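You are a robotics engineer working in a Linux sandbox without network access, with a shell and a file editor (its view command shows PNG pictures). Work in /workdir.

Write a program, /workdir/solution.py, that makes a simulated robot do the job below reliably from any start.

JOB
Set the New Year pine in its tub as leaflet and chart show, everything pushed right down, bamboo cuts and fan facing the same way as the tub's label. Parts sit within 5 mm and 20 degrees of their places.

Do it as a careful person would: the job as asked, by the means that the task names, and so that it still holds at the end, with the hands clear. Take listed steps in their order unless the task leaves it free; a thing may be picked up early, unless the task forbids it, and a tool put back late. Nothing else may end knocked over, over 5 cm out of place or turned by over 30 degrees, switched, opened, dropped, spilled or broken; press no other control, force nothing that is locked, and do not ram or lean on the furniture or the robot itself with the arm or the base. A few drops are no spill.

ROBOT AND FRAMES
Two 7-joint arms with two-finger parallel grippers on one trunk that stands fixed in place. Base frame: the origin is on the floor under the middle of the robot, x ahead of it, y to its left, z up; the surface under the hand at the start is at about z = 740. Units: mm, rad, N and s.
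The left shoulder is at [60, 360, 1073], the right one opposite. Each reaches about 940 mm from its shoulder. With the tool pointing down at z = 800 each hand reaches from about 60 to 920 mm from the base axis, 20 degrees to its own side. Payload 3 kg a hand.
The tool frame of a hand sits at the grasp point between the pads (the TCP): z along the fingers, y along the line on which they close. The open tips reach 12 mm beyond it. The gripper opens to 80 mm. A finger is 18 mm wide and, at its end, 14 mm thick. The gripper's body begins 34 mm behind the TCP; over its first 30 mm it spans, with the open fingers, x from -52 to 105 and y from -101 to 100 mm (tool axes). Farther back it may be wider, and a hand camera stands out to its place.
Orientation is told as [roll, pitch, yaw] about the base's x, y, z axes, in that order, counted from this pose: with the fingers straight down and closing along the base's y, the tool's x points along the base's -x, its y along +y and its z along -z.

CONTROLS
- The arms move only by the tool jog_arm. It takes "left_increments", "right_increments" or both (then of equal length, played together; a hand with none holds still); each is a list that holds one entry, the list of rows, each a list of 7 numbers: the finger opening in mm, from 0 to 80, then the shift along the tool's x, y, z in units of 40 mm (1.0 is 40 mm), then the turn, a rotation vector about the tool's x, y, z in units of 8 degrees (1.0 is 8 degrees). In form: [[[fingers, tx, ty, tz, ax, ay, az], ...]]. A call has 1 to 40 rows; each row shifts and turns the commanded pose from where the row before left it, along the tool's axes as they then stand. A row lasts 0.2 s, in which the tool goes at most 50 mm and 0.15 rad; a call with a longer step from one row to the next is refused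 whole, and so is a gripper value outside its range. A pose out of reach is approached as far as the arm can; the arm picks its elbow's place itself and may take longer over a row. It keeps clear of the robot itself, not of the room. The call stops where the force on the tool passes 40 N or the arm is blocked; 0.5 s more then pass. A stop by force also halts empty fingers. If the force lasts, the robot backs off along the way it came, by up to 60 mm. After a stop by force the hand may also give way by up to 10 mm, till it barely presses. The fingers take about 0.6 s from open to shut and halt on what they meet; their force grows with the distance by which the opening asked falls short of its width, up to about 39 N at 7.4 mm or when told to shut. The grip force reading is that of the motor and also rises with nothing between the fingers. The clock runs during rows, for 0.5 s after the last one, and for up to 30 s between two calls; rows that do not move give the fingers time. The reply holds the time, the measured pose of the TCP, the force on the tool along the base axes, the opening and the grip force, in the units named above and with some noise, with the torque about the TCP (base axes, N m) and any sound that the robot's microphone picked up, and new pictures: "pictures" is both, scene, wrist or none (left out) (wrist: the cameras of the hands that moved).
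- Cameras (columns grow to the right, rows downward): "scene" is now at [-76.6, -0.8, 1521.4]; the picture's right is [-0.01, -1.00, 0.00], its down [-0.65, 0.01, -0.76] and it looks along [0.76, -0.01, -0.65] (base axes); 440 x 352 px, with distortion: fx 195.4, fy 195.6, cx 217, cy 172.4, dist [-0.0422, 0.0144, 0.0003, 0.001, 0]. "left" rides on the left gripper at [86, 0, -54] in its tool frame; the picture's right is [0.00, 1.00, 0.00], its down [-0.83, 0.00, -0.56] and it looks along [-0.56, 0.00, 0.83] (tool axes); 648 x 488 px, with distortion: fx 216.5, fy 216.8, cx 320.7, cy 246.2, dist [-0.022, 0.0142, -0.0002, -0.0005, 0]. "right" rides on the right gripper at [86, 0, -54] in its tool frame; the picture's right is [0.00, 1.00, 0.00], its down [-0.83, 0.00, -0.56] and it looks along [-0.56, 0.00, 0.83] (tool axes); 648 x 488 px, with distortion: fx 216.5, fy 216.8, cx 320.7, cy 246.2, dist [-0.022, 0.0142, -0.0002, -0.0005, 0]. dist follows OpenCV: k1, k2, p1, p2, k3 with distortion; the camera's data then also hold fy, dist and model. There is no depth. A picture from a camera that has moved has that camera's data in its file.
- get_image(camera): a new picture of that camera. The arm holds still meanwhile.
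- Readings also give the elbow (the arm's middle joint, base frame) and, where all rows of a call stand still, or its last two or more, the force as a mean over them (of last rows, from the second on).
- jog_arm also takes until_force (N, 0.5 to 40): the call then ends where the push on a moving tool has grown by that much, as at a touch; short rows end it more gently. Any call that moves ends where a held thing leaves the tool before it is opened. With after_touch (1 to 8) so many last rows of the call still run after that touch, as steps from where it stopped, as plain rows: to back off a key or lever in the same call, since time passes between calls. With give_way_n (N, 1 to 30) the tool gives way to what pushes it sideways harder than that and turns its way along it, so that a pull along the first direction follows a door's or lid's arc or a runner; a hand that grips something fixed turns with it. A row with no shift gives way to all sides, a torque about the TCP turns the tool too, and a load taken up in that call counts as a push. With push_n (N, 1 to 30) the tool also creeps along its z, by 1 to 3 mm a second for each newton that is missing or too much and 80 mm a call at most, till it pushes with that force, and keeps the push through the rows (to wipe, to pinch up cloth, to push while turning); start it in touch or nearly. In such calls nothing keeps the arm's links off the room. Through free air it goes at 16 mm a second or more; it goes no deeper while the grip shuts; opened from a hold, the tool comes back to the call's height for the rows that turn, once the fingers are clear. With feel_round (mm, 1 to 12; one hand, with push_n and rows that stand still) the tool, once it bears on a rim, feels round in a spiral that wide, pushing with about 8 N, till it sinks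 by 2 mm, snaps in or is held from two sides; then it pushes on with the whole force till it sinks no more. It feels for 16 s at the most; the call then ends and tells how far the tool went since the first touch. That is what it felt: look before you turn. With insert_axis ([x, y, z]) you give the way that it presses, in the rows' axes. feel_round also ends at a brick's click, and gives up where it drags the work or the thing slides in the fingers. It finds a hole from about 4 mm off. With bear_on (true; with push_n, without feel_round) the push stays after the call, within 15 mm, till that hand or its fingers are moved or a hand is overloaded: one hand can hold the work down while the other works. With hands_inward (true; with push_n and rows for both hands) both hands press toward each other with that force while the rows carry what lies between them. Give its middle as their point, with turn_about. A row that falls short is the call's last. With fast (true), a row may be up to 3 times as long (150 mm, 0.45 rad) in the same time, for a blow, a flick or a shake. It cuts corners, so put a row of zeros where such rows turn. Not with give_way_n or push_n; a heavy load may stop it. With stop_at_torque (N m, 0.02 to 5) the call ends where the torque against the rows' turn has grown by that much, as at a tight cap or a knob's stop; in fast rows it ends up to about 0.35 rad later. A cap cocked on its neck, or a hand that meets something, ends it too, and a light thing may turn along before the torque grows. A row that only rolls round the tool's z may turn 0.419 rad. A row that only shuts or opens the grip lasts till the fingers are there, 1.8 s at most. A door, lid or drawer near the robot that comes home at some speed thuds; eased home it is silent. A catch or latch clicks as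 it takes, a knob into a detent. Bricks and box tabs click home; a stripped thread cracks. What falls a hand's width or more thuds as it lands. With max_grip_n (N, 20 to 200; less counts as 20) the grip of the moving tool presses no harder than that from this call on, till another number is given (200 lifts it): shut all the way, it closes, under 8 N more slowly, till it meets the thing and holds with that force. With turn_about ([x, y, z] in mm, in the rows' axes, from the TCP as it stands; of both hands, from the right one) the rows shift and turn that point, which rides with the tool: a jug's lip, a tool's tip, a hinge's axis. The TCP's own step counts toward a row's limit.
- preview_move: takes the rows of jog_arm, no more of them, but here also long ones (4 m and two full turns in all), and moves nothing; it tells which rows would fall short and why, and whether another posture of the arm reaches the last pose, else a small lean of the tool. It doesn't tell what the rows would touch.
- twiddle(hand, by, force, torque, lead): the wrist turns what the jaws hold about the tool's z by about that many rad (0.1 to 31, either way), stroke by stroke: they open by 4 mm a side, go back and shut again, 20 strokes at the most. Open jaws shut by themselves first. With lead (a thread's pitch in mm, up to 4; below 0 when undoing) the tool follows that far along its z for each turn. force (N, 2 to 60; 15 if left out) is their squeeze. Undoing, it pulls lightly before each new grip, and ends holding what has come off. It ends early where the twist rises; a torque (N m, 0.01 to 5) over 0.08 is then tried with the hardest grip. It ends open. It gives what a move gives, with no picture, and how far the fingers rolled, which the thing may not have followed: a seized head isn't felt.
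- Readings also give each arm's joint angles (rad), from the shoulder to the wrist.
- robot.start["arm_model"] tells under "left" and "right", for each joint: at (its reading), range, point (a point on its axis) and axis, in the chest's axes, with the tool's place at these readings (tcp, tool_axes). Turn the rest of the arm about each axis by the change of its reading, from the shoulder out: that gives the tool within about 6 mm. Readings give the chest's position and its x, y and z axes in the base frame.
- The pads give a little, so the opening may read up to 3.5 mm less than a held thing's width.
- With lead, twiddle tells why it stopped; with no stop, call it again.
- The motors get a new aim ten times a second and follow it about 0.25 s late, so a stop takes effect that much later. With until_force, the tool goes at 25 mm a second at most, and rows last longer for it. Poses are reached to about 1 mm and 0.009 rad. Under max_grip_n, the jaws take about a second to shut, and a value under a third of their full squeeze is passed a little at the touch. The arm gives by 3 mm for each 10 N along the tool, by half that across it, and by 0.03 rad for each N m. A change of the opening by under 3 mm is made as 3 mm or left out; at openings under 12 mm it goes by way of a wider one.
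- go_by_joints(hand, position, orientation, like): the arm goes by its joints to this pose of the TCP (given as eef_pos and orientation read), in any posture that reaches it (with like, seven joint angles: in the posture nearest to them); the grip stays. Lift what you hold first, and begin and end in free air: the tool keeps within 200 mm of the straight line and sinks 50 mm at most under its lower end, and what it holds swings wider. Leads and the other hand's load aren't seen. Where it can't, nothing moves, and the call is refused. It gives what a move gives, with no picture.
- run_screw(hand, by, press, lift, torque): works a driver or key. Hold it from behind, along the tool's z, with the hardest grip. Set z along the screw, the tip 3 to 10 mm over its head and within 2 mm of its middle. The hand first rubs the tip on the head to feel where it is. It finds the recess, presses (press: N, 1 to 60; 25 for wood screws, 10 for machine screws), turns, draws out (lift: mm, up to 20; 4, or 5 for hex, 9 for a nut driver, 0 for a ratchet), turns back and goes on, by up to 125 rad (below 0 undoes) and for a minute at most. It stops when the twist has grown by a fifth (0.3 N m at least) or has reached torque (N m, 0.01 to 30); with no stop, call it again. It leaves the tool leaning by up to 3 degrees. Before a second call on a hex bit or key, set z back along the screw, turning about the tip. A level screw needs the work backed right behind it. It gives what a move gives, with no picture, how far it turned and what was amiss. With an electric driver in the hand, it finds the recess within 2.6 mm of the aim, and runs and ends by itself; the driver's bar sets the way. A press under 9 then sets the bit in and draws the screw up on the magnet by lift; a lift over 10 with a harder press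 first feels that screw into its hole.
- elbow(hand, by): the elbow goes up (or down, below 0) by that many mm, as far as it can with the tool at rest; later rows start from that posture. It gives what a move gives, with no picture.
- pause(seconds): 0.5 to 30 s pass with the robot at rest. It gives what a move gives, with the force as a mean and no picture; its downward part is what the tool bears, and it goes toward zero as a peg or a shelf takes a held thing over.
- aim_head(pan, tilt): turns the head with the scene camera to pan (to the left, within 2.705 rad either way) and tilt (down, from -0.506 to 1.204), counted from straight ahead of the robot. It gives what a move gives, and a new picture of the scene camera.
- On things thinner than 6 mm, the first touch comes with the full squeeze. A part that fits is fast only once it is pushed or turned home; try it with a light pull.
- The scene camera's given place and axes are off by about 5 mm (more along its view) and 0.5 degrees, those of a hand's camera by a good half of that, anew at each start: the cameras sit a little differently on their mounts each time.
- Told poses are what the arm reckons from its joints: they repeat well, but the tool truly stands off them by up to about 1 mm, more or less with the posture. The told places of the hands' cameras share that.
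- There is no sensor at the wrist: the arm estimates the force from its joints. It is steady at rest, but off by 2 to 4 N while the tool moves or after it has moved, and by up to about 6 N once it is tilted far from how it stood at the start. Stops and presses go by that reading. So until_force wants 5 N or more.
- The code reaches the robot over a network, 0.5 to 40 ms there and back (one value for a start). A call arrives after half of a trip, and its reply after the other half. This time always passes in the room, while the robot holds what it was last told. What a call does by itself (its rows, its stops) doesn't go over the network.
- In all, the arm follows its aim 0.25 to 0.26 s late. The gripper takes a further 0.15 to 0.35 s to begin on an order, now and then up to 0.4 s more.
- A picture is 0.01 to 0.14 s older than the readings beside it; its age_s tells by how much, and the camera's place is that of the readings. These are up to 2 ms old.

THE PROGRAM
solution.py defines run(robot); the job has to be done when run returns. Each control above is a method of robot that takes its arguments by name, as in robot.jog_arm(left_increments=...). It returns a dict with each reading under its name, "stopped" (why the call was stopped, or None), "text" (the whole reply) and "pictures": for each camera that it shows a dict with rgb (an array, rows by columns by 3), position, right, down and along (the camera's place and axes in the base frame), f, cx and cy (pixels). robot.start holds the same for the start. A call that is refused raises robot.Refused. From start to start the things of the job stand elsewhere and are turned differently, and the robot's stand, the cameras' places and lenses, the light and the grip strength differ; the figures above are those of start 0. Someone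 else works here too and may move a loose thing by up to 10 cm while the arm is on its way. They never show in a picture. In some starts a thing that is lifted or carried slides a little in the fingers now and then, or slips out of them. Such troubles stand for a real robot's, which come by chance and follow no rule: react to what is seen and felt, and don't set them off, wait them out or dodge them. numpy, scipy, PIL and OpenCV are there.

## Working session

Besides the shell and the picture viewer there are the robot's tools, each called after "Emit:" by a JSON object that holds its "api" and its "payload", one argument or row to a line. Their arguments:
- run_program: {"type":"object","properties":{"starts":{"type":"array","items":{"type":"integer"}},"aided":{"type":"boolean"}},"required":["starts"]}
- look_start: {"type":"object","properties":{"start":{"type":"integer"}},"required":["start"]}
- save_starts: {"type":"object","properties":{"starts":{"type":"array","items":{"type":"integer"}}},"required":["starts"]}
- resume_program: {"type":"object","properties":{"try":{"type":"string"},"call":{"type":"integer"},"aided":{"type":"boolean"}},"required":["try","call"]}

Start 0 reads:
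clock: 0.0
left_eef_pos: [539.6, 283.5, 1057.0]
left_orientation: [0.0, 0.0, 0.0]
left_wrist_force: [0.0, 0.0, 0.0]
left_torque: [0.0, 0.0, 0.0]
left_finger_gap: 79.9
left_grasp_force: 0.1
left_joint angles: [0.094, -0.168, 0.063, 2.3, 0.012, 1.011, 0.148]
left_elbow: [88.1, 351.8, 1398.0]
right_eef_pos: [577.7, -203.8, 1079.9]
right_orientation: [0.0, 0.002, 0.0]
right_wrist_force: [0.0, 0.0, 0.0]
right_torque: [0.0, 0.0, 0.0]
right_finger_gap: 79.9
right_grasp_force: 0.0
right_joint angles: [0.175, -0.026, 0.117, 2.075, 0.003, 1.093, 0.29]
right_elbow: [131.0, -338.0, 1390.9]
chest position: [-0.1, -0.1, 1072.9]
chest axes: [[1.0, -0.0002, 0.0], [0.0002, 1.0, 0.0], [0.0, 0.0, 1.0]]
head pan, tilt: [-0.009, 0.705]
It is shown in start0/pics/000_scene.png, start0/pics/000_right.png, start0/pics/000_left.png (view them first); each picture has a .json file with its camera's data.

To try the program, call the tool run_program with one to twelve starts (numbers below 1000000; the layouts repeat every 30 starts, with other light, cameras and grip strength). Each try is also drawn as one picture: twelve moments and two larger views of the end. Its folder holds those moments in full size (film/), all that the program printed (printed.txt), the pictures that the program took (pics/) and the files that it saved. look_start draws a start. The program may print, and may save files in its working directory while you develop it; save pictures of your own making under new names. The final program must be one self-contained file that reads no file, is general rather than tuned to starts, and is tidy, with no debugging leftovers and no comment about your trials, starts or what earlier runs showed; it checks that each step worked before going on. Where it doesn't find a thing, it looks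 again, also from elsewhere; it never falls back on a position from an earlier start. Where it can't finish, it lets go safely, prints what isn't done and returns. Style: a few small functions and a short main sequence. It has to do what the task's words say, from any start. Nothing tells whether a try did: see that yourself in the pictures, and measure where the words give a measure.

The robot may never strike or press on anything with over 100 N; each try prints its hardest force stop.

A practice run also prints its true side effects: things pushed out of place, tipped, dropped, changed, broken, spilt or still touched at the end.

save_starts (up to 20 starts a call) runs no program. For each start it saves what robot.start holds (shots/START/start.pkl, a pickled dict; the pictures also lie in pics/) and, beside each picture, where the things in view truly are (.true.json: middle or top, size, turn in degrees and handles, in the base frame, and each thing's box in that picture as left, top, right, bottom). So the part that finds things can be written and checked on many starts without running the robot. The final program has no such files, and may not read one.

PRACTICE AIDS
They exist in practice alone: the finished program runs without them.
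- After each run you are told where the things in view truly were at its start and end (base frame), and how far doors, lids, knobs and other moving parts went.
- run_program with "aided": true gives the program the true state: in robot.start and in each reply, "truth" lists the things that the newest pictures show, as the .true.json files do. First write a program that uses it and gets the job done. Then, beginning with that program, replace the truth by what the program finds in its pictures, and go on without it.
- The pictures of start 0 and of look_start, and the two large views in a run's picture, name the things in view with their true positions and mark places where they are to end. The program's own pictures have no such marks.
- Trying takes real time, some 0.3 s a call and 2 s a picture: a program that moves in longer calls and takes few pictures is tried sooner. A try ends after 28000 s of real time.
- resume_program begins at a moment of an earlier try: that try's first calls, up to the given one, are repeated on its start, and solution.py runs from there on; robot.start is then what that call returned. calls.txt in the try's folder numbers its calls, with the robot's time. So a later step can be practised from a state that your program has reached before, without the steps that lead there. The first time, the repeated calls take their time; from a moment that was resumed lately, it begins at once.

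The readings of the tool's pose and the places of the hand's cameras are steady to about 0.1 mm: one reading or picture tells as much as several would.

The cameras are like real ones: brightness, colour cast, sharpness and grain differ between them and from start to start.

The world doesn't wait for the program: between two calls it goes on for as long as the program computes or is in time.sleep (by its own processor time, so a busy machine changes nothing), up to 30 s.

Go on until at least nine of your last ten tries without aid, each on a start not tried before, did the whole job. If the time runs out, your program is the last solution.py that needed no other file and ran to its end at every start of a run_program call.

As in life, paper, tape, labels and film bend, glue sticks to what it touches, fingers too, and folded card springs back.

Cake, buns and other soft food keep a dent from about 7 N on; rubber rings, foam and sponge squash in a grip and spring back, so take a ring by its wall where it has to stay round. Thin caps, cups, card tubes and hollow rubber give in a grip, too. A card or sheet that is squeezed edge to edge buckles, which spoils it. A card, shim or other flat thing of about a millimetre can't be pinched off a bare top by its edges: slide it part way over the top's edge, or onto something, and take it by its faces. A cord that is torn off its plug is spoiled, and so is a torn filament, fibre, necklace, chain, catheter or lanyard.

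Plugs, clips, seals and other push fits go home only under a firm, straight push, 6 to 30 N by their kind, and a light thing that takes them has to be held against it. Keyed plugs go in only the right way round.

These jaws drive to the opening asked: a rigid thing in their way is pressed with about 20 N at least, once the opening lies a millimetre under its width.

```bash
cd /workdir; ls -laR . | head -50; for f in start0/pics/*.json; do echo $f; cat $f; echo; done; nproc; free -g; python3 -V
```

```text
.:
total 16
drwxr-xr-x  4 agent agent 4096 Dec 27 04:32 .
drwxr-xr-x 22 root  root  4096 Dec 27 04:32 ..
drwxr-xr-x  2 agent agent 4096 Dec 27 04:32 pics
drwxr-xr-x  3 agent agent 4096 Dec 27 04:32 start0

./pics:
total 8
drwxr-xr-x 2 agent agent 4096 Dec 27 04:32 .
drwxr-xr-x 4 agent agent 4096 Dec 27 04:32 ..

./start0:
total 12
drwxr-xr-x 3 agent agent 4096 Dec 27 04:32 .
drwxr-xr-x 4 agent agent 4096 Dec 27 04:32 ..
drwxr-xr-x 2 agent agent 4096 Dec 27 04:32 pics

./start0/pics:
total 1120
drwxr-xr-x 2 agent agent   4096 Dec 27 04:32 .
drwxr-xr-x 3 agent agent   4096 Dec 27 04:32 ..
-rw-r--r-- 1 agent agent    274 Jan  1  1970 000_left.json
-rw-r--r-- 1 agent agent 471532 Jan  1  1970 000_left.png
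-rw-r--r-- 1 agent agent    274 Jan  1  1970 000_right.json
-rw-r--r-- 1 agent agent 408315 Jan  1  1970 000_right.png
-rw-r--r-- 1 agent agent    269 Jan  1  1970 000_scene.json
-rw-r--r-- 1 agent agent 238475 Jan  1  1970 000_scene.png
start0/pics/000_left.json
{"position": [453.1, 283.1, 1111.9], "right": [0.0012, 1.0, -0.0001], "down": [0.8269, -0.0009, 0.5623], "along": [0.5623, -0.0008, -0.8269], "f": 216.5, "cx": 320.7, "cy": 246.2, "fy": 216.8, "dist": [-0.022, 0.0142, -0.0002, -0.0005, 0], "model": "radial", "age_s": 0.023}
start0/pics/000_right.json
{"position": [491.8, -203.2, 1133.3], "right": [0.0008, 1.0, -0.0007], "down": [0.8277, -0.0002, 0.5613], "along": [0.5613, -0.001, -0.8277], "f": 216.5, "cx": 320.7, "cy": 246.2, "fy": 216.8, "dist": [-0.022, 0.0142, -0.0002, -0.0005, 0], "model": "radial", "age_s": 0.017}
start0/pics/000_scene.json
{"position": [-76.6, -0.8, 1521.4], "right": [-0.0093, -1.0, 0.0], "down": [-0.6481, 0.006, -0.7615], "along": [0.7615, -0.0071, -0.6481], "f": 195.4, "cx": 217.0, "cy": 172.4, "fy": 195.6, "dist": [-0.0422, 0.0144, 0.0003, 0.001, 0], "model": "radial", "age_s": 0.029}
2
               total        used        free      shared  buff/cache   available
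Mem:               3           0           3           0           0           3
Swap:              0           0           0
Python 3.13.15
```

View /workdir/start0/pics/000_scene.png

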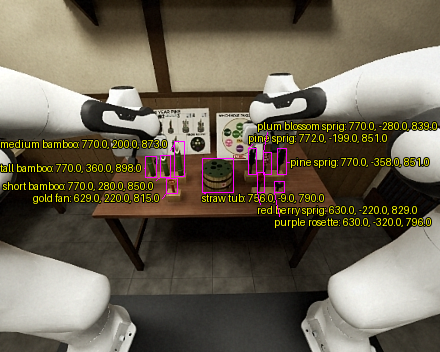

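View /workdir/start0/pics/000_right.png

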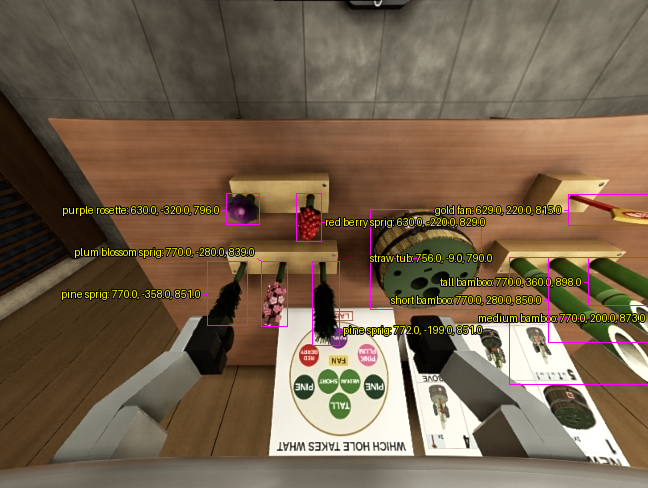

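View /workdir/start0/pics/000_left.png

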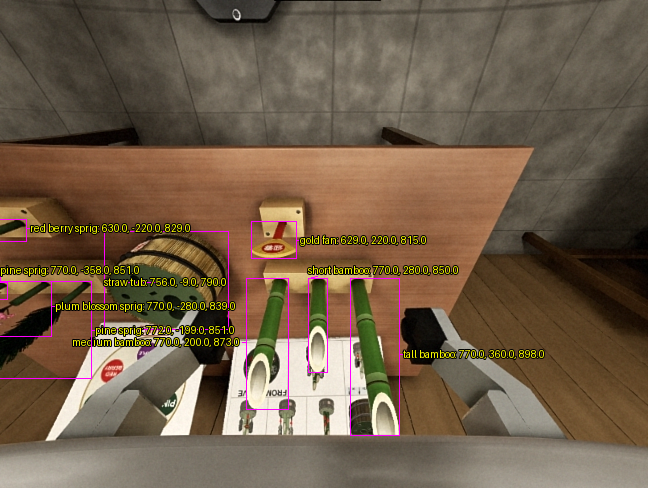

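Emit:
{"api": "save_starts", "payload": {
  "starts": [0,1,2,3,4,5,6,7,8,9,10,11]
}}

```text
shots/0: start.pkl, pics/000_scene.true.json, pics/000_right.true.json, pics/000_left.true.json
shots/1: start.pkl, pics/000_scene.true.json, pics/000_right.true.json, pics/000_left.true.json
shots/2: start.pkl, pics/000_scene.true.json, pics/000_right.true.json, pics/000_left.true.json
shots/3: start.pkl, pics/000_scene.true.json, pics/000_right.true.json, pics/000_left.true.json
shots/4: start.pkl, pics/000_scene.true.json, pics/000_right.true.json, pics/000_left.true.json
shots/5: start.pkl, pics/000_scene.true.json, pics/000_right.true.json, pics/000_left.true.json
shots/6: start.pkl, pics/000_scene.true.json, pics/000_right.true.json, pics/000_left.true.json
shots/7: start.pkl, pics/000_scene.true.json, pics/000_right.true.json, pics/000_left.true.json
shots/8: start.pkl, pics/000_scene.true.json, pics/000_right.true.json, pics/000_left.true.json
shots/9: start.pkl, pics/000_scene.true.json, pics/000_right.true.json, pics/000_left.true.json
shots/10: start.pkl, pics/000_scene.true.json, pics/000_right.true.json, pics/000_left.true.json
shots/11: start.pkl, pics/000_scene.true.json, pics/000_right.true.json, pics/000_left.true.json
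```

Emit:
{"api": "look_start", "payload": {
  "start": 1
}}

```text
clock: 0.0
left_eef_pos: [474.2, 247.2, 1123.2]
left_orientation: [0.0, 0.0, 0.0]
left_wrist_force: [0.0, 0.0, 0.0]
left_torque: [0.0, 0.0, 0.0]
left_finger_gap: 80.0
left_grasp_force: 0.1
left_joint angles: [0.106, -0.4, 0.141, 2.347, 0.059, 1.192, 0.215]
left_elbow: [11.0, 354.1, 1396.2]
right_eef_pos: [515.0, -241.1, 1157.4]
right_orientation: [0.0, 0.0, 0.0]
right_wrist_force: [0.0, 0.0, 0.0]
right_torque: [0.0, 0.0, 0.0]
right_finger_gap: 80.0
right_grasp_force: 0.1
right_joint angles: [0.096, -0.284, 0.143, 2.154, 0.042, 1.271, 0.222]
right_elbow: [48.1, -349.2, 1398.9]
chest position: [0.0, 0.1, 1073.0]
chest axes: [[1.0, -0.0002, 0.0], [0.0002, 1.0, 0.0], [0.0, 0.0, 1.0]]
head pan, tilt: [-0.017, 0.532]
pictures: runs/002_start1/pics/000_scene.png, runs/002_start1/pics/000_right.png, runs/002_start1/pics/000_left.png
```

```bash
cd /workdir; ls -R shots/0 runs; cat shots/0/pics/000_scene.true.json; echo; python3 -c "
import pickle
d=pickle.load(open('shots/0/start.pkl','rb'))
for k,v in d.items():
    if k=='pictures':
        for c,p in v.items(): print(c,{a:(b if a!='rgb' else b.shape) for a,b in p.items()})
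    else: print(k,':',v)
"
```

```text
runs:
002_start1

runs/002_start1:
pics

runs/002_start1/pics:
000_left.json
000_left.png
000_right.json
000_right.png
000_scene.json
000_scene.png

shots/0:
pics
start.pkl

shots/0/pics:
000_left.json
000_left.png
000_left.true.json
000_right.json
000_right.png
000_right.true.json
000_scene.json
000_scene.png
000_scene.true.json
{"time_s": 0.0, "things": [{"name": "straw tub", "centre": [756.0, -9.0, 790.0], "size": [176.0, 176.0, 100.0], "yaw": -69.0, "tilt": 0, "foot_top_z": [740.0, 840.0], "box": [202, 158, 233, 192]}, {"name": "tall bamboo", "centre": [770.0, 360.0, 898.0], "size": [30.0, 30.0, 300.0], "yaw": -90.0, "tilt": 0, "foot_top_z": [748.0, 1048.0], "box": [145, 156, 156, 177]}, {"name": "medium bamboo", "centre": [770.0, 200.0, 873.0], "size": [30.0, 30.0, 250.0], "yaw": -90.0, "tilt": 0, "foot_top_z": [748.0, 998.0], "box": [174, 141, 184, 176]}, {"name": "short bamboo", "centre": [770.0, 280.0, 850.0], "size": [30.0, 30.0, 205.0], "yaw": -90.0, "tilt": 0, "foot_top_z": [748.0, 953.0], "box": [160, 155, 170, 177]}, {"name": "pine sprig", "centre": [772.0, -199.0, 851.0], "size": [40.0, 40.0, 205.0], "yaw": -90.0, "tilt": 2, "foot_top_z": [747.0, 954.0], "box": [248, 148, 256, 174]}, {"name": "pine sprig", "centre": [770.0, -358.0, 851.0], "size": [40.0, 40.0, 205.0], "yaw": -90.0, "tilt": 1, "foot_top_z": [748.0, 953.0], "box": [277, 148, 286, 174]}, {"name": "gold fan", "centre": [629.0, 220.0, 815.0], "size": [62.0, 5.0, 134.0], "yaw": -90.0, "tilt": 1, "foot_top_z": [748.0, 882.0], "box": [166, 178, 177, 193]}, {"name": "plum blossom sprig", "centre": [770.0, -280.0, 839.0], "size": [35.0, 35.0, 183.0], "yaw": -90.0, "tilt": 0, "foot_top_z": [748.0, 931.0], "box": [263, 152, 271, 174]}, {"name": "red berry sprig",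 "centre": [630.0, -220.0, 829.0], "size": [37.0, 37.0, 163.0], "yaw": -90.0, "tilt": 0, "foot_top_z": [748.0, 911.0], "box": [257, 172, 264, 192]}, {"name": "purple rosette", "centre": [630.0, -320.0, 796.0], "size": [48.0, 48.0, 97.0], "yaw": -90.0, "tilt": 0, "foot_top_z": [748.0, 845.0], "box": [274, 181, 284, 192]}]}
stopped : None
text : clock: 0.0
left_eef_pos: [539.6, 283.5, 1057.0]
left_orientation: [0.0, 0.0, 0.0]
left_wrist_force: [0.0, 0.0, 0.0]
left_torque: [0.0, 0.0, 0.0]
left_finger_gap: 79.9
left_grasp_force: 0.1
left_joint angles: [0.094, -0.168, 0.063, 2.3, 0.012, 1.011, 0.148]
left_elbow: [88.1, 351.8, 1398.0]
right_eef_pos: [577.7, -203.8, 1079.9]
right_orientation: [0.0, 0.002, 0.0]
right_wrist_force: [0.0, 0.0, 0.0]
right_torque: [0.0, 0.0, 0.0]
right_finger_gap: 79.9
right_grasp_force: 0.0
right_joint angles: [0.175, -0.026, 0.117, 2.075, 0.003, 1.093, 0.29]
right_elbow: [131.0, -338.0, 1390.9]
chest position: [-0.1, -0.1, 1072.9]
chest axes: [[1.0, -0.0002, 0.0], [0.0002, 1.0, 0.0], [0.0, 0.0, 1.0]]
head pan, tilt: [-0.009, 0.705]
clock : 0.0
left_eef_pos : [539.6, 283.5, 1057.0]
left_orientation : [0.0, 0.0, 0.0]
left_wrist_force : [0.0, 0.0, 0.0]
left_torque : [0.0, 0.0, 0.0]
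left_finger_gap : 79.9
left_grasp_force : 0.1
left_joint angles : [0.094, -0.168, 0.063, 2.3, 0.012, 1.011, 0.148]
left_elbow : [88.1, 351.8, 1398.0]
right_eef_pos : [577.7, -203.8, 1079.9]
right_orientation : [0.0, 0.002, 0.0]
right_wrist_force : [0.0, 0.0, 0.0]
right_torque : [0.0, 0.0, 0.0]
right_finger_gap : 79.9
right_grasp_force : 0.0
right_joint angles : [0.175, -0.026, 0.117, 2.075, 0.003, 1.093, 0.29]
right_elbow : [131.0, -338.0, 1390.9]
chest position : [-0.1, -0.1, 1072.9]
chest axes : [[1.0, -0.0002, 0.0], [0.0002, 1.0, 0.0], [0.0, 0.0, 1.0]]
head pan, tilt : [-0.009, 0.705]
scene {'position': array([-7.6600e+01, -8.0000e-01,  1.5214e+03]), 'right': array([-0.0093, -1.    ,  0.    ]), 'down': array([-0.6481,  0.006 , -0.7615]), 'along': array([ 0.7615, -0.0071, -0.6481]), 'f': 195.4, 'cx': 217.0, 'cy': 172.4, 'fy': 195.6, 'dist': array([-0.0422,  0.0144,  0.0003,  0.001 ,  0.    ]), 'model': 'radial', 'age_s': 0.029, 'rgb': (352, 440, 3)}
right {'position': array([ 491.8, -203.2, 1133.3]), 'right': array([ 8.e-04,  1.e+00, -7.e-04]), 'down': array([ 8.277e-01, -2.000e-04,  5.613e-01]), 'along': array([ 0.5613, -0.001 , -0.8277]), 'f': 216.5, 'cx': 320.7, 'cy': 246.2, 'fy': 216.8, 'dist': array([-0.022 ,  0.0142, -0.0002, -0.0005,  0.    ]), 'model': 'radial', 'age_s': 0.017, 'rgb': (488, 648, 3)}
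left {'position': array([ 453.1,  283.1, 1111.9]), 'right': array([ 1.2e-03,  1.0e+00, -1.0e-04]), 'down': array([ 0.8269, -0.0009,  0.5623]), 'along': array([ 5.623e-01, -8.000e-04, -8.269e-01]), 'f': 216.5, 'cx': 320.7, 'cy': 246.2, 'fy': 216.8, 'dist': array([-0.022 ,  0.0142, -0.0002, -0.0005,  0.    ]), 'model': 'radial', 'age_s': 0.023, 'rgb': (488, 648, 3)}
arm_model : {'left': {'at': [0.09372, -0.16842, 0.06248, 2.29965, 0.01187, 1.0102, 0.14853], 'range': [[-2.86234, 2.86234], [-1.72788, 1.72788], [-2.86234, 2.86234], [0.10472, 3.03687], [-2.86234, 2.86234], [-0.57596, 3.12414], [-3.64774, 2.07694]], 'point': [[60.0, 360.0, 0.0], [60.0, 360.0, 0.0], [7.3, 365.0, 311.5], [87.6, 352.2, 325.3], [452.5, 296.6, 191.0], [452.5, 296.6, 191.0], [539.5, 283.5, 84.0]], 'axis': [[0.0, 0.0, -1.0], [0.0935, 0.9956, 0.0], [0.1668, -0.0157, -0.9859], [0.1546, 0.9879, 0.0105], [-0.8375, 0.1255, 0.5318], [0.1484, 0.9889, 0.0005], [0.0, -0.0005, 1.0]], 'slides': [False, False, False, False, False, False, False], 'tcp': [539.5, 283.6, -16.0], 'tool_axes': [[-1.0, 0.0005, 0.0], [0.0005, 1.0, 0.0005], [0.0, 0.0005, -1.0]]}, 'right': {'at': [0.17436, -0.02548, 0.11764, 2.07537, 0.00367, 1.0924, 0.29042], 'range': [[-2.86234, 2.86234], [-1.72788, 1.72788], [-2.86234, 2.86234], [0.10472, 3.03687], [-2.86234, 2.86234], [-0.57596, 3.12414], [-3.64774, 2.07694]], 'point': [[60.0, -360.0, 0.0], [60.0, -360.0, 0.0], [52.1, -361.4, 315.9], [131.0, -337.6, 318.0], [493.9, -228.9, 214.1], [493.9, -228.9, 214.1], [578.1, -203.7, 107.0]], 'axis': [[0.0, 0.0, 1.0], [-0.1735, 0.9848, 0.0], [-0.0251, -0.0044, 0.9997], [-0.2879, 0.9576, -0.003], [0.8501, 0.2542, -0.4612], [-0.2863, 0.9581, 0.0002], [-0.001, -0.0001, -1.0]], 'slides': [False, False, False, False, False, False, False], 'tcp': [578.0,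 -203.7, 7.0], 'tool_axes': [[-1.0, 0.0, 0.001], [0.0, 1.0, -0.0001], [-0.001, -0.0001, -1.0]]}}
```

View /workdir/runs/002_start1/pics/000_right.png

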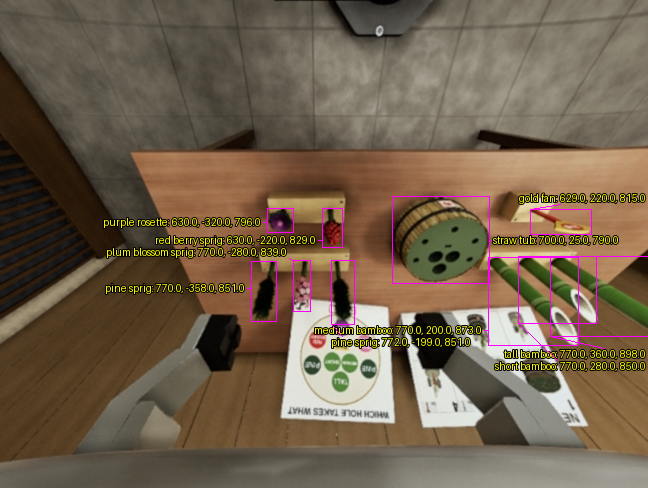

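View /workdir/runs/002_start1/pics/000_left.png

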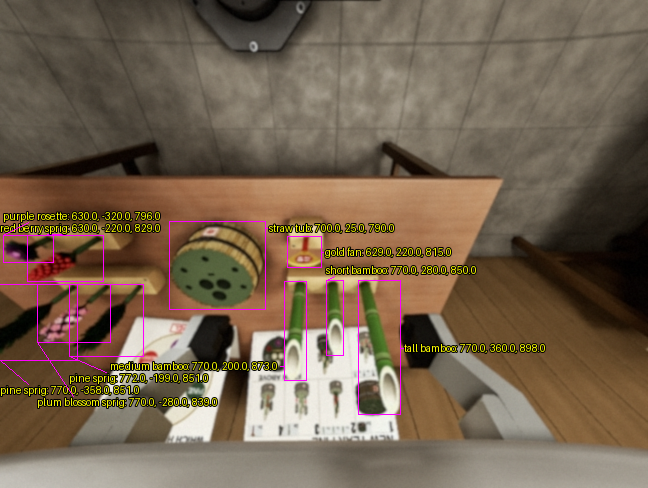

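Emit:
{"api": "save_starts", "payload": {
  "starts": [12,13,14,15,16,17,18,19]
}}

```text
shots/12: start.pkl, pics/000_scene.true.json, pics/000_right.true.json, pics/000_left.true.json
shots/13: start.pkl, pics/000_scene.true.json, pics/000_right.true.json, pics/000_left.true.json
shots/14: start.pkl, pics/000_scene.true.json, pics/000_right.true.json, pics/000_left.true.json
shots/15: start.pkl, pics/000_scene.true.json, pics/000_right.true.json, pics/000_left.true.json
shots/16: start.pkl, pics/000_scene.true.json, pics/000_right.true.json, pics/000_left.true.json
shots/17: start.pkl, pics/000_scene.true.json, pics/000_right.true.json, pics/000_left.true.json
shots/18: start.pkl, pics/000_scene.true.json, pics/000_right.true.json, pics/000_left.true.json
shots/19: start.pkl, pics/000_scene.true.json, pics/000_right.true.json, pics/000_left.true.json
```

```bash
cd /workdir; cat > tab.py <<'E'
import json,pickle,glob,os
for s in sorted(int(x) for x in os.listdir('shots')):
    th={}
    for c in ('scene','left','right'):
        for t in json.load(open(f'shots/{s}/pics/000_{c}.true.json'))['things']:
            th[(t['name'],tuple(t['centre']))]=t
    d=pickle.load(open(f'shots/{s}/start.pkl','rb'))
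    print('==',s,d['left_eef_pos'],d['right_eef_pos'],d['chest position'],d['head pan, tilt'])
    print('   ','; '.join(f"{k[0]} {[int(x) for x in k[1]]} y{t['yaw']:.0f} t{t['tilt']} h{t['size'][2]:.0f}" for k,t in sorted(th.items())))
E
python3 tab.py
```

```text
== 0 [539.6, 283.5, 1057.0] [577.7, -203.8, 1079.9] [-0.1, -0.1, 1072.9] [-0.009, 0.705]
    gold fan [629, 220, 815] y-90 t1 h134; medium bamboo [770, 200, 873] y-90 t0 h250; pine sprig [770, -358, 851] y-90 t1 h205; pine sprig [772, -199, 851] y-90 t2 h205; plum blossom sprig [770, -280, 839] y-90 t0 h183; purple rosette [630, -320, 796] y-90 t0 h97; red berry sprig [630, -220, 829] y-90 t0 h163; short bamboo [770, 280, 850] y-90 t0 h205; straw tub [756, -9, 790] y-69 t0 h100; tall bamboo [770, 360, 898] y-90 t0 h300
== 1 [474.2, 247.2, 1123.2] [515.0, -241.1, 1157.4] [0.0, 0.1, 1073.0] [-0.017, 0.532]
    gold fan [629, 220, 815] y-90 t1 h134; medium bamboo [770, 200, 873] y-90 t0 h250; pine sprig [770, -358, 851] y-90 t1 h205; pine sprig [772, -199, 851] y-90 t2 h205; plum blossom sprig [770, -280, 839] y-90 t0 h183; purple rosette [630, -320, 796] y-90 t0 h97; red berry sprig [630, -220, 829] y-90 t0 h163; short bamboo [770, 280, 850] y-90 t0 h205; straw tub [700, 25, 790] y-89 t0 h100; tall bamboo [770, 360, 898] y-90 t0 h300
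== 2 [645.0, 212.4, 1110.9] [619.0, -232.4, 1125.9] [0.1, -0.0, 1072.9] [0.024, 0.688]
    gold fan [629, 220, 815] y-90 t1 h134; medium bamboo [770, 200, 873] y-90 t0 h250; pine sprig [770, -358, 851] y-90 t1 h205; pine sprig [772, -199, 851] y-90 t2 h205; plum blossom sprig [770, -280, 839] y-90 t0 h183; purple rosette [630, -320, 796] y-90 t0 h97; red berry sprig [630, -220, 829] y-90 t0 h163; short bamboo [770, 280, 850] y-90 t0 h205; straw tub [755, -22, 790] y-121 t0 h100; tall bamboo [770, 360, 898] y-90 t0 h300
== 3 [371.3, 642.2, 1092.7] [625.5, -274.2, 1135.1] [0.0, 0.0, 1073.1] [-0.003, 0.806]
    gold fan [629, 220, 815] y-90 t1 h134; medium bamboo [770, 200, 873] y-90 t0 h250; pine sprig [770, -358, 851] y-90 t1 h205; pine sprig [772, -199, 851] y-90 t2 h205; plum blossom sprig [770, -280, 839] y-90 t0 h183; purple rosette [630, -320, 796] y-90 t0 h97; red berry sprig [630, -220, 829] y-90 t0 h163; short bamboo [770, 280, 850] y-90 t0 h205; straw tub [739, -30, 790] y-79 t0 h100; tall bamboo [770, 360, 898] y-90 t0 h300
== 4 [566.6, 273.9, 1134.3] [550.3, -224.3, 1118.5] [0.0, -0.2, 1072.9] [0.117, 0.475]
    gold fan [629, 220, 815] y-90 t1 h134; medium bamboo [770, 200, 873] y-90 t0 h250; pine sprig [770, -358, 851] y-90 t1 h205; pine sprig [772, -199, 851] y-90 t2 h205; plum blossom sprig [770, -280, 839] y-90 t0 h183; purple rosette [630, -320, 796] y-90 t0 h97; red berry sprig [630, -220, 829] y-90 t0 h163; short bamboo [770, 280, 850] y-90 t0 h205; straw tub [757, 31, 790] y-80 t0 h100; tall bamboo [770, 360, 898] y-90 t0 h300
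== 5 [536.9, 258.1, 1084.2] [463.1, -235.8, 1094.1] [-0.1, 0.2, 1073.0] [-0.031, 0.726]
    gold fan [629, 220, 815] y-90 t1 h134; medium bamboo [770, 200, 873] y-90 t0 h250; pine sprig [770, -358, 851] y-90 t1 h205; pine sprig [772, -199, 851] y-90 t2 h205; plum blossom sprig [770, -280, 839] y-90 t0 h183; purple rosette [630, -320, 796] y-90 t0 h97; red berry sprig [630, -220, 829] y-90 t0 h163; short bamboo [770, 280, 850] y-90 t0 h205; straw tub [701, 27, 790] y-56 t0 h100; tall bamboo [770, 360, 898] y-90 t0 h300
== 6 [459.2, 725.9, 1092.2] [484.2, -197.2, 1161.3] [0.1, -0.1, 1072.9] [0.068, 0.639]
    gold fan [629, 220, 815] y-90 t1 h134; medium bamboo [770, 200, 873] y-90 t0 h250; pine sprig [770, -358, 851] y-90 t1 h205; pine sprig [772, -199, 851] y-90 t2 h205; plum blossom sprig [770, -280, 839] y-90 t0 h183; purple rosette [630, -320, 796] y-90 t0 h97; red berry sprig [630, -220, 829] y-90 t0 h163; short bamboo [770, 280, 850] y-90 t0 h205; straw tub [724, -18, 790] y-59 t0 h100; tall bamboo [770, 360, 898] y-90 t0 h300
== 7 [569.2, 224.0, 1094.2] [534.0, -809.5, 1094.5] [-0.0, -0.0, 1073.2] [-0.003, 0.792]
    gold fan [629, 220, 815] y-90 t1 h134; medium bamboo [770, 200, 873] y-90 t0 h250; pine sprig [770, -358, 851] y-90 t1 h205; pine sprig [772, -198, 851] y-90 t2 h205; plum blossom sprig [770, -280, 839] y-90 t0 h183; purple rosette [630, -320, 796] y-90 t0 h97; red berry sprig [630, -220, 829] y-90 t0 h163; short bamboo [770, 280, 850] y-90 t0 h205; straw tub [695, -21, 790] y-98 t0 h100; tall bamboo [770, 360, 898] y-90 t0 h300
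== 8 [488.1, 230.6, 1052.9] [364.6, -648.9, 1057.8] [0.0, -0.0, 1073.1] [-0.051, 0.731]
    gold fan [629, 220, 815] y-90 t1 h134; medium bamboo [770, 200, 873] y-90 t0 h250; pine sprig [770, -358, 851] y-90 t1 h205; pine sprig [772, -199, 851] y-90 t2 h205; plum blossom sprig [770, -280, 839] y-90 t0 h183; purple rosette [630, -320, 796] y-90 t0 h97; red berry sprig [630, -220, 829] y-90 t0 h163; short bamboo [770, 280, 850] y-90 t0 h205; straw tub [736, -19, 790] y-123 t0 h100; tall bamboo [770, 360, 898] y-90 t0 h300
== 9 [499.2, 186.3, 1154.8] [509.5, -251.5, 1070.2] [-0.0, -0.0, 1073.1] [0.131, 0.627]
    gold fan [629, 220, 815] y-90 t1 h134; medium bamboo [770, 200, 873] y-90 t0 h250; pine sprig [770, -358, 851] y-90 t1 h205; pine sprig [772, -199, 851] y-90 t2 h205; plum blossom sprig [770, -280, 839] y-90 t0 h183; purple rosette [630, -320, 796] y-90 t0 h97; red berry sprig [630, -220, 829] y-90 t0 h163; short bamboo [770, 280, 850] y-90 t0 h205; straw tub [768, -19, 790] y-60 t0 h100; tall bamboo [770, 360, 898] y-90 t0 h300
== 10 [632.9, 258.8, 1137.0] [468.4, -239.9, 1061.8] [0.1, -0.1, 1073.2] [-0.068, 0.564]
    gold fan [629, 220, 815] y-90 t1 h134; medium bamboo [770, 200, 873] y-90 t0 h250; pine sprig [770, -358, 851] y-90 t1 h205; pine sprig [772, -198, 851] y-90 t2 h205; plum blossom sprig [770, -280, 839] y-90 t0 h183; purple rosette [630, -320, 796] y-90 t0 h97; red berry sprig [630, -220, 829] y-90 t0 h163; short bamboo [770, 280, 850] y-90 t0 h205; straw tub [770, -3, 790] y-120 t0 h100; tall bamboo [770, 360, 898] y-90 t0 h300
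== 11 [518.4, 251.5, 1086.7] [570.0, -315.1, 1100.3] [0.1, -0.1, 1073.1] [0.141, 0.632]
    gold fan [629, 220, 815] y-90 t1 h134; medium bamboo [770, 200, 873] y-90 t0 h250; pine sprig [770, -358, 851] y-90 t1 h205; pine sprig [772, -198, 851] y-90 t2 h205; plum blossom sprig [770, -280, 839] y-90 t0 h183; purple rosette [630, -320, 796] y-90 t0 h97; red berry sprig [630, -220, 829] y-90 t0 h163; short bamboo [770, 280, 850] y-90 t0 h205; straw tub [735, -50, 790] y-75 t0 h100; tall bamboo [770, 360, 898] y-90 t0 h300
== 12 [585.2, 237.5, 1148.0] [619.3, -294.1, 1101.1] [-0.0, -0.0, 1072.9] [0.042, 0.49]
    gold fan [629, 220, 815] y-90 t1 h134; medium bamboo [770, 200, 873] y-90 t0 h250; pine sprig [770, -358, 851] y-90 t1 h205; pine sprig [772, -199, 851] y-90 t2 h205; plum blossom sprig [770, -280, 839] y-90 t0 h183; purple rosette [630, -320, 796] y-90 t0 h97; red berry sprig [630, -220, 829] y-90 t0 h163; short bamboo [770, 280, 850] y-90 t0 h205; straw tub [760, -3, 790] y-96 t0 h100; tall bamboo [770, 360, 898] y-90 t0 h300
== 13 [369.9, 643.1, 1075.4] [561.4, -265.2, 1115.9] [-0.2, 0.1, 1072.8] [-0.031, 0.7]
    gold fan [629, 220, 815] y-90 t1 h134; medium bamboo [770, 200, 873] y-90 t0 h250; pine sprig [770, -358, 851] y-90 t1 h205; pine sprig [772, -199, 851] y-90 t2 h205; plum blossom sprig [770, -280, 839] y-90 t0 h183; purple rosette [630, -320, 796] y-90 t0 h97; red berry sprig [630, -220, 829] y-90 t0 h163; short bamboo [770, 280, 850] y-90 t0 h205; straw tub [717, -18, 790] y-101 t0 h100; tall bamboo [770, 360, 898] y-90 t0 h300
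== 14 [566.7, 230.2, 1096.5] [585.5, -243.3, 1088.1] [-0.1, -0.0, 1073.1] [-0.028, 0.721]
    gold fan [629, 220, 815] y-90 t1 h134; medium bamboo [770, 200, 873] y-90 t0 h250; pine sprig [770, -358, 851] y-90 t1 h205; pine sprig [772, -199, 851] y-90 t2 h205; plum blossom sprig [770, -280, 839] y-90 t0 h183; purple rosette [630, -320, 796] y-90 t0 h97; red berry sprig [630, -220, 829] y-90 t0 h163; short bamboo [770, 280, 850] y-90 t0 h205; straw tub [703, -1, 790] y-85 t0 h100; tall bamboo [770, 360, 898] y-90 t0 h300
== 15 [459.2, 725.0, 1116.2] [581.6, -211.4, 1064.7] [-0.1, -0.1, 1072.9] [0.075, 0.604]
    gold fan [629, 220, 815] y-90 t1 h134; medium bamboo [770, 200, 873] y-90 t0 h250; pine sprig [770, -358, 851] y-90 t1 h205; pine sprig [772, -199, 851] y-90 t2 h205; plum blossom sprig [770, -280, 839] y-90 t0 h183; purple rosette [630, -320, 796] y-90 t0 h97; red berry sprig [630, -220, 829] y-90 t0 h163; short bamboo [770, 280, 850] y-90 t0 h205; straw tub [695, -20, 790] y-76 t0 h100; tall bamboo [770, 360, 898] y-90 t0 h300
== 16 [549.2, 231.1, 1136.4] [568.8, -186.6, 1098.1] [-0.1, 0.0, 1073.0] [-0.021, 0.553]
    gold fan [629, 220, 815] y-90 t1 h134; medium bamboo [770, 200, 873] y-90 t0 h250; pine sprig [770, -358, 851] y-90 t1 h205; pine sprig [772, -199, 851] y-90 t2 h205; plum blossom sprig [770, -280, 839] y-90 t0 h183; purple rosette [630, -320, 796] y-90 t0 h97; red berry sprig [630, -220, 829] y-90 t0 h163; short bamboo [770, 280, 850] y-90 t0 h205; straw tub [705, 13, 790] y-77 t0 h100; tall bamboo [770, 360, 898] y-90 t0 h300
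== 17 [502.5, 173.2, 1160.9] [611.5, -274.8, 1053.2] [0.0, -0.1, 1073.0] [-0.007, 0.696]
    gold fan [629, 220, 815] y-90 t1 h134; medium bamboo [770, 200, 873] y-90 t0 h250; pine sprig [770, -358, 851] y-90 t1 h205; pine sprig [772, -199, 851] y-90 t2 h205; plum blossom sprig [770, -280, 839] y-90 t0 h183; purple rosette [630, -320, 796] y-90 t0 h97; red berry sprig [630, -220, 829] y-90 t0 h163; short bamboo [770, 280, 850] y-90 t0 h205; straw tub [766, -25, 790] y-63 t0 h100; tall bamboo [770, 360, 898] y-90 t0 h300
== 18 [580.4, 272.5, 1062.0] [372.2, -640.9, 1104.7] [-0.1, 0.1, 1073.2] [0.072, 0.595]
    gold fan [629, 220, 815] y-90 t1 h134; medium bamboo [770, 200, 873] y-90 t0 h250; pine sprig [770, -358, 851] y-90 t1 h205; pine sprig [772, -199, 851] y-90 t2 h205; plum blossom sprig [770, -280, 839] y-90 t0 h183; purple rosette [630, -320, 796] y-90 t0 h97; red berry sprig [630, -220, 829] y-90 t0 h163; short bamboo [770, 280, 850] y-90 t0 h205; straw tub [725, 38, 790] y-94 t0 h100; tall bamboo [770, 360, 898] y-90 t0 h300
== 19 [364.9, 648.3, 1121.0] [622.0, -193.8, 1064.3] [-0.2, 0.1, 1072.9] [-0.028, 0.766]
    gold fan [629, 220, 815] y-90 t1 h134; medium bamboo [770, 200, 873] y-90 t0 h250; pine sprig [770, -358, 851] y-90 t1 h205; pine sprig [772, -198, 851] y-90 t2 h205; plum blossom sprig [770, -280, 839] y-90 t0 h183; purple rosette [630, -320, 796] y-90 t0 h97; red berry sprig [630, -220, 829] y-90 t0 h163; short bamboo [770, 280, 850] y-90 t0 h205; straw tub [721, 15, 790] y-116 t0 h100; tall bamboo [770, 360, 898] y-90 t0 h300
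```

```bash
cd /workdir; cat > camlib.py <<'E'
import numpy as np, cv2, json, pickle
from PIL import Image
def load(path):
    c=json.load(open(path.replace('.png','.json')))
    for k in ('position','right','down','along','dist'): c[k]=np.array(c[k],float)
    c['rgb']=np.array(Image.open(path).convert('RGB'))
    return c
def K(c): return np.array([[c['f'],0,c['cx']],[0,c['fy'],c['cy']],[0,0,1.]])
def Rc(c): return np.array([c['right'],c['down'],c['along']])
def proj(c,P):
    P=np.asarray(P,float); q=(P-c['position'])@Rc(c).T
    x=q[...,0]/q[...,2]; y=q[...,1]/q[...,2]; k1,k2,p1,p2,k3=c['dist']
    r2=x*x+y*y; d=1+k1*r2+k2*r2**2+k3*r2**3
    xd=x*d+2*p1*x*y+p2*(r2+2*x*x); yd=y*d+p1*(r2+2*y*y)+2*p2*x*y
    return np.stack([c['f']*xd+c['cx'],c['fy']*yd+c['cy']],-1)
def ray(c,uv):
    n=cv2.undistortPoints(np.array(uv,float).reshape(-1,1,2),K(c),c['dist']).reshape(-1,2)
    d=np.c_[n,np.ones(len(n))]@Rc(c)
    return d/np.linalg.norm(d,axis=1,keepdims=True)
def tri(obs):
    A=np.zeros((3,3));b=np.zeros(3)
    for c,uv in obs:
        d=ray(c,uv)[0]; M=np.eye(3)-np.outer(d,d); A+=M;b+=M@c['position']
    return np.linalg.solve(A,b)
def onz(c,uv,z):
    d=ray(c,uv); return c['position']+d*((z-c['position'][2])/d[:,2])[:,None]
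def rect(c,o,ex,ey,w,h,s):
    u,v=np.meshgrid(np.arange(int(w*s))/s,np.arange(int(h*s))/s)
    P=np.array(o)+u[...,None]*np.array(ex)+v[...,None]*np.array(ey)
    m=proj(c,P).astype(np.float32)
    return cv2.remap(c['rgb'],m[...,0],m[...,1],cv2.INTER_CUBIC)
E
python3 -c "
from camlib import *
s=load('shots/0/pics/000_scene.png');r=load('shots/0/pics/000_right.png');l=load('shots/0/pics/000_left.png')
print(tri([(s,(217,113)),(r,(412,456))]), tri([(s,(216,158)),(r,(394,308))]), tri([(s,(209,108)),(r,(426,456))]))
Image.fromarray(s['rgb'][80:240,100:340]).resize((1440,960),Image.BICUBIC).save('v.png')
"
```

```text
[1110.09140828  -11.65468815 1006.68874817] [958.44728816  -5.51540008 754.05588397] [1202.03115735   45.54276946  994.75588774]
```

View /workdir/v.png

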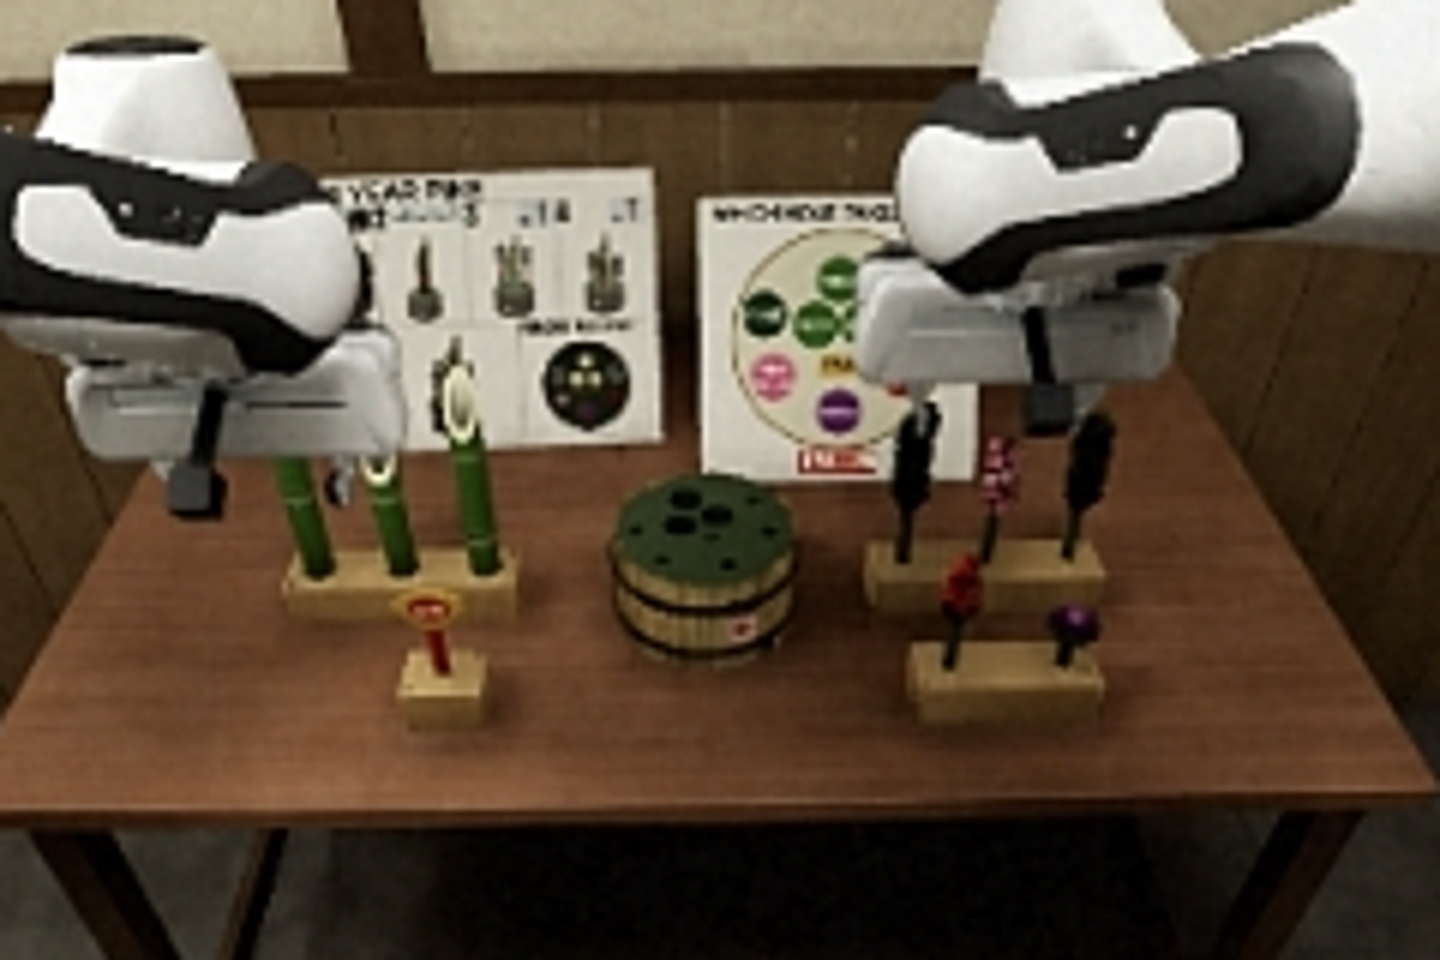

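```bash
cd /workdir; python3 -c "
from camlib import *
ims=[]
for s in range(20):
    r=load(f'shots/{s}/pics/000_right.png')
    im=rect(r,[1130,30,1030],[0,-1,0],np.array([-150,0,-255])/296,340,340,1)
    cv2.putText(im,str(s),(5,20),0,0.7,(255,255,0),2); ims.append(im)
Image.fromarray(np.vstack([np.hstack(ims[i*5:i*5+5]) for i in range(4)])).save('v.png')
"
```

```text
(no output)
```

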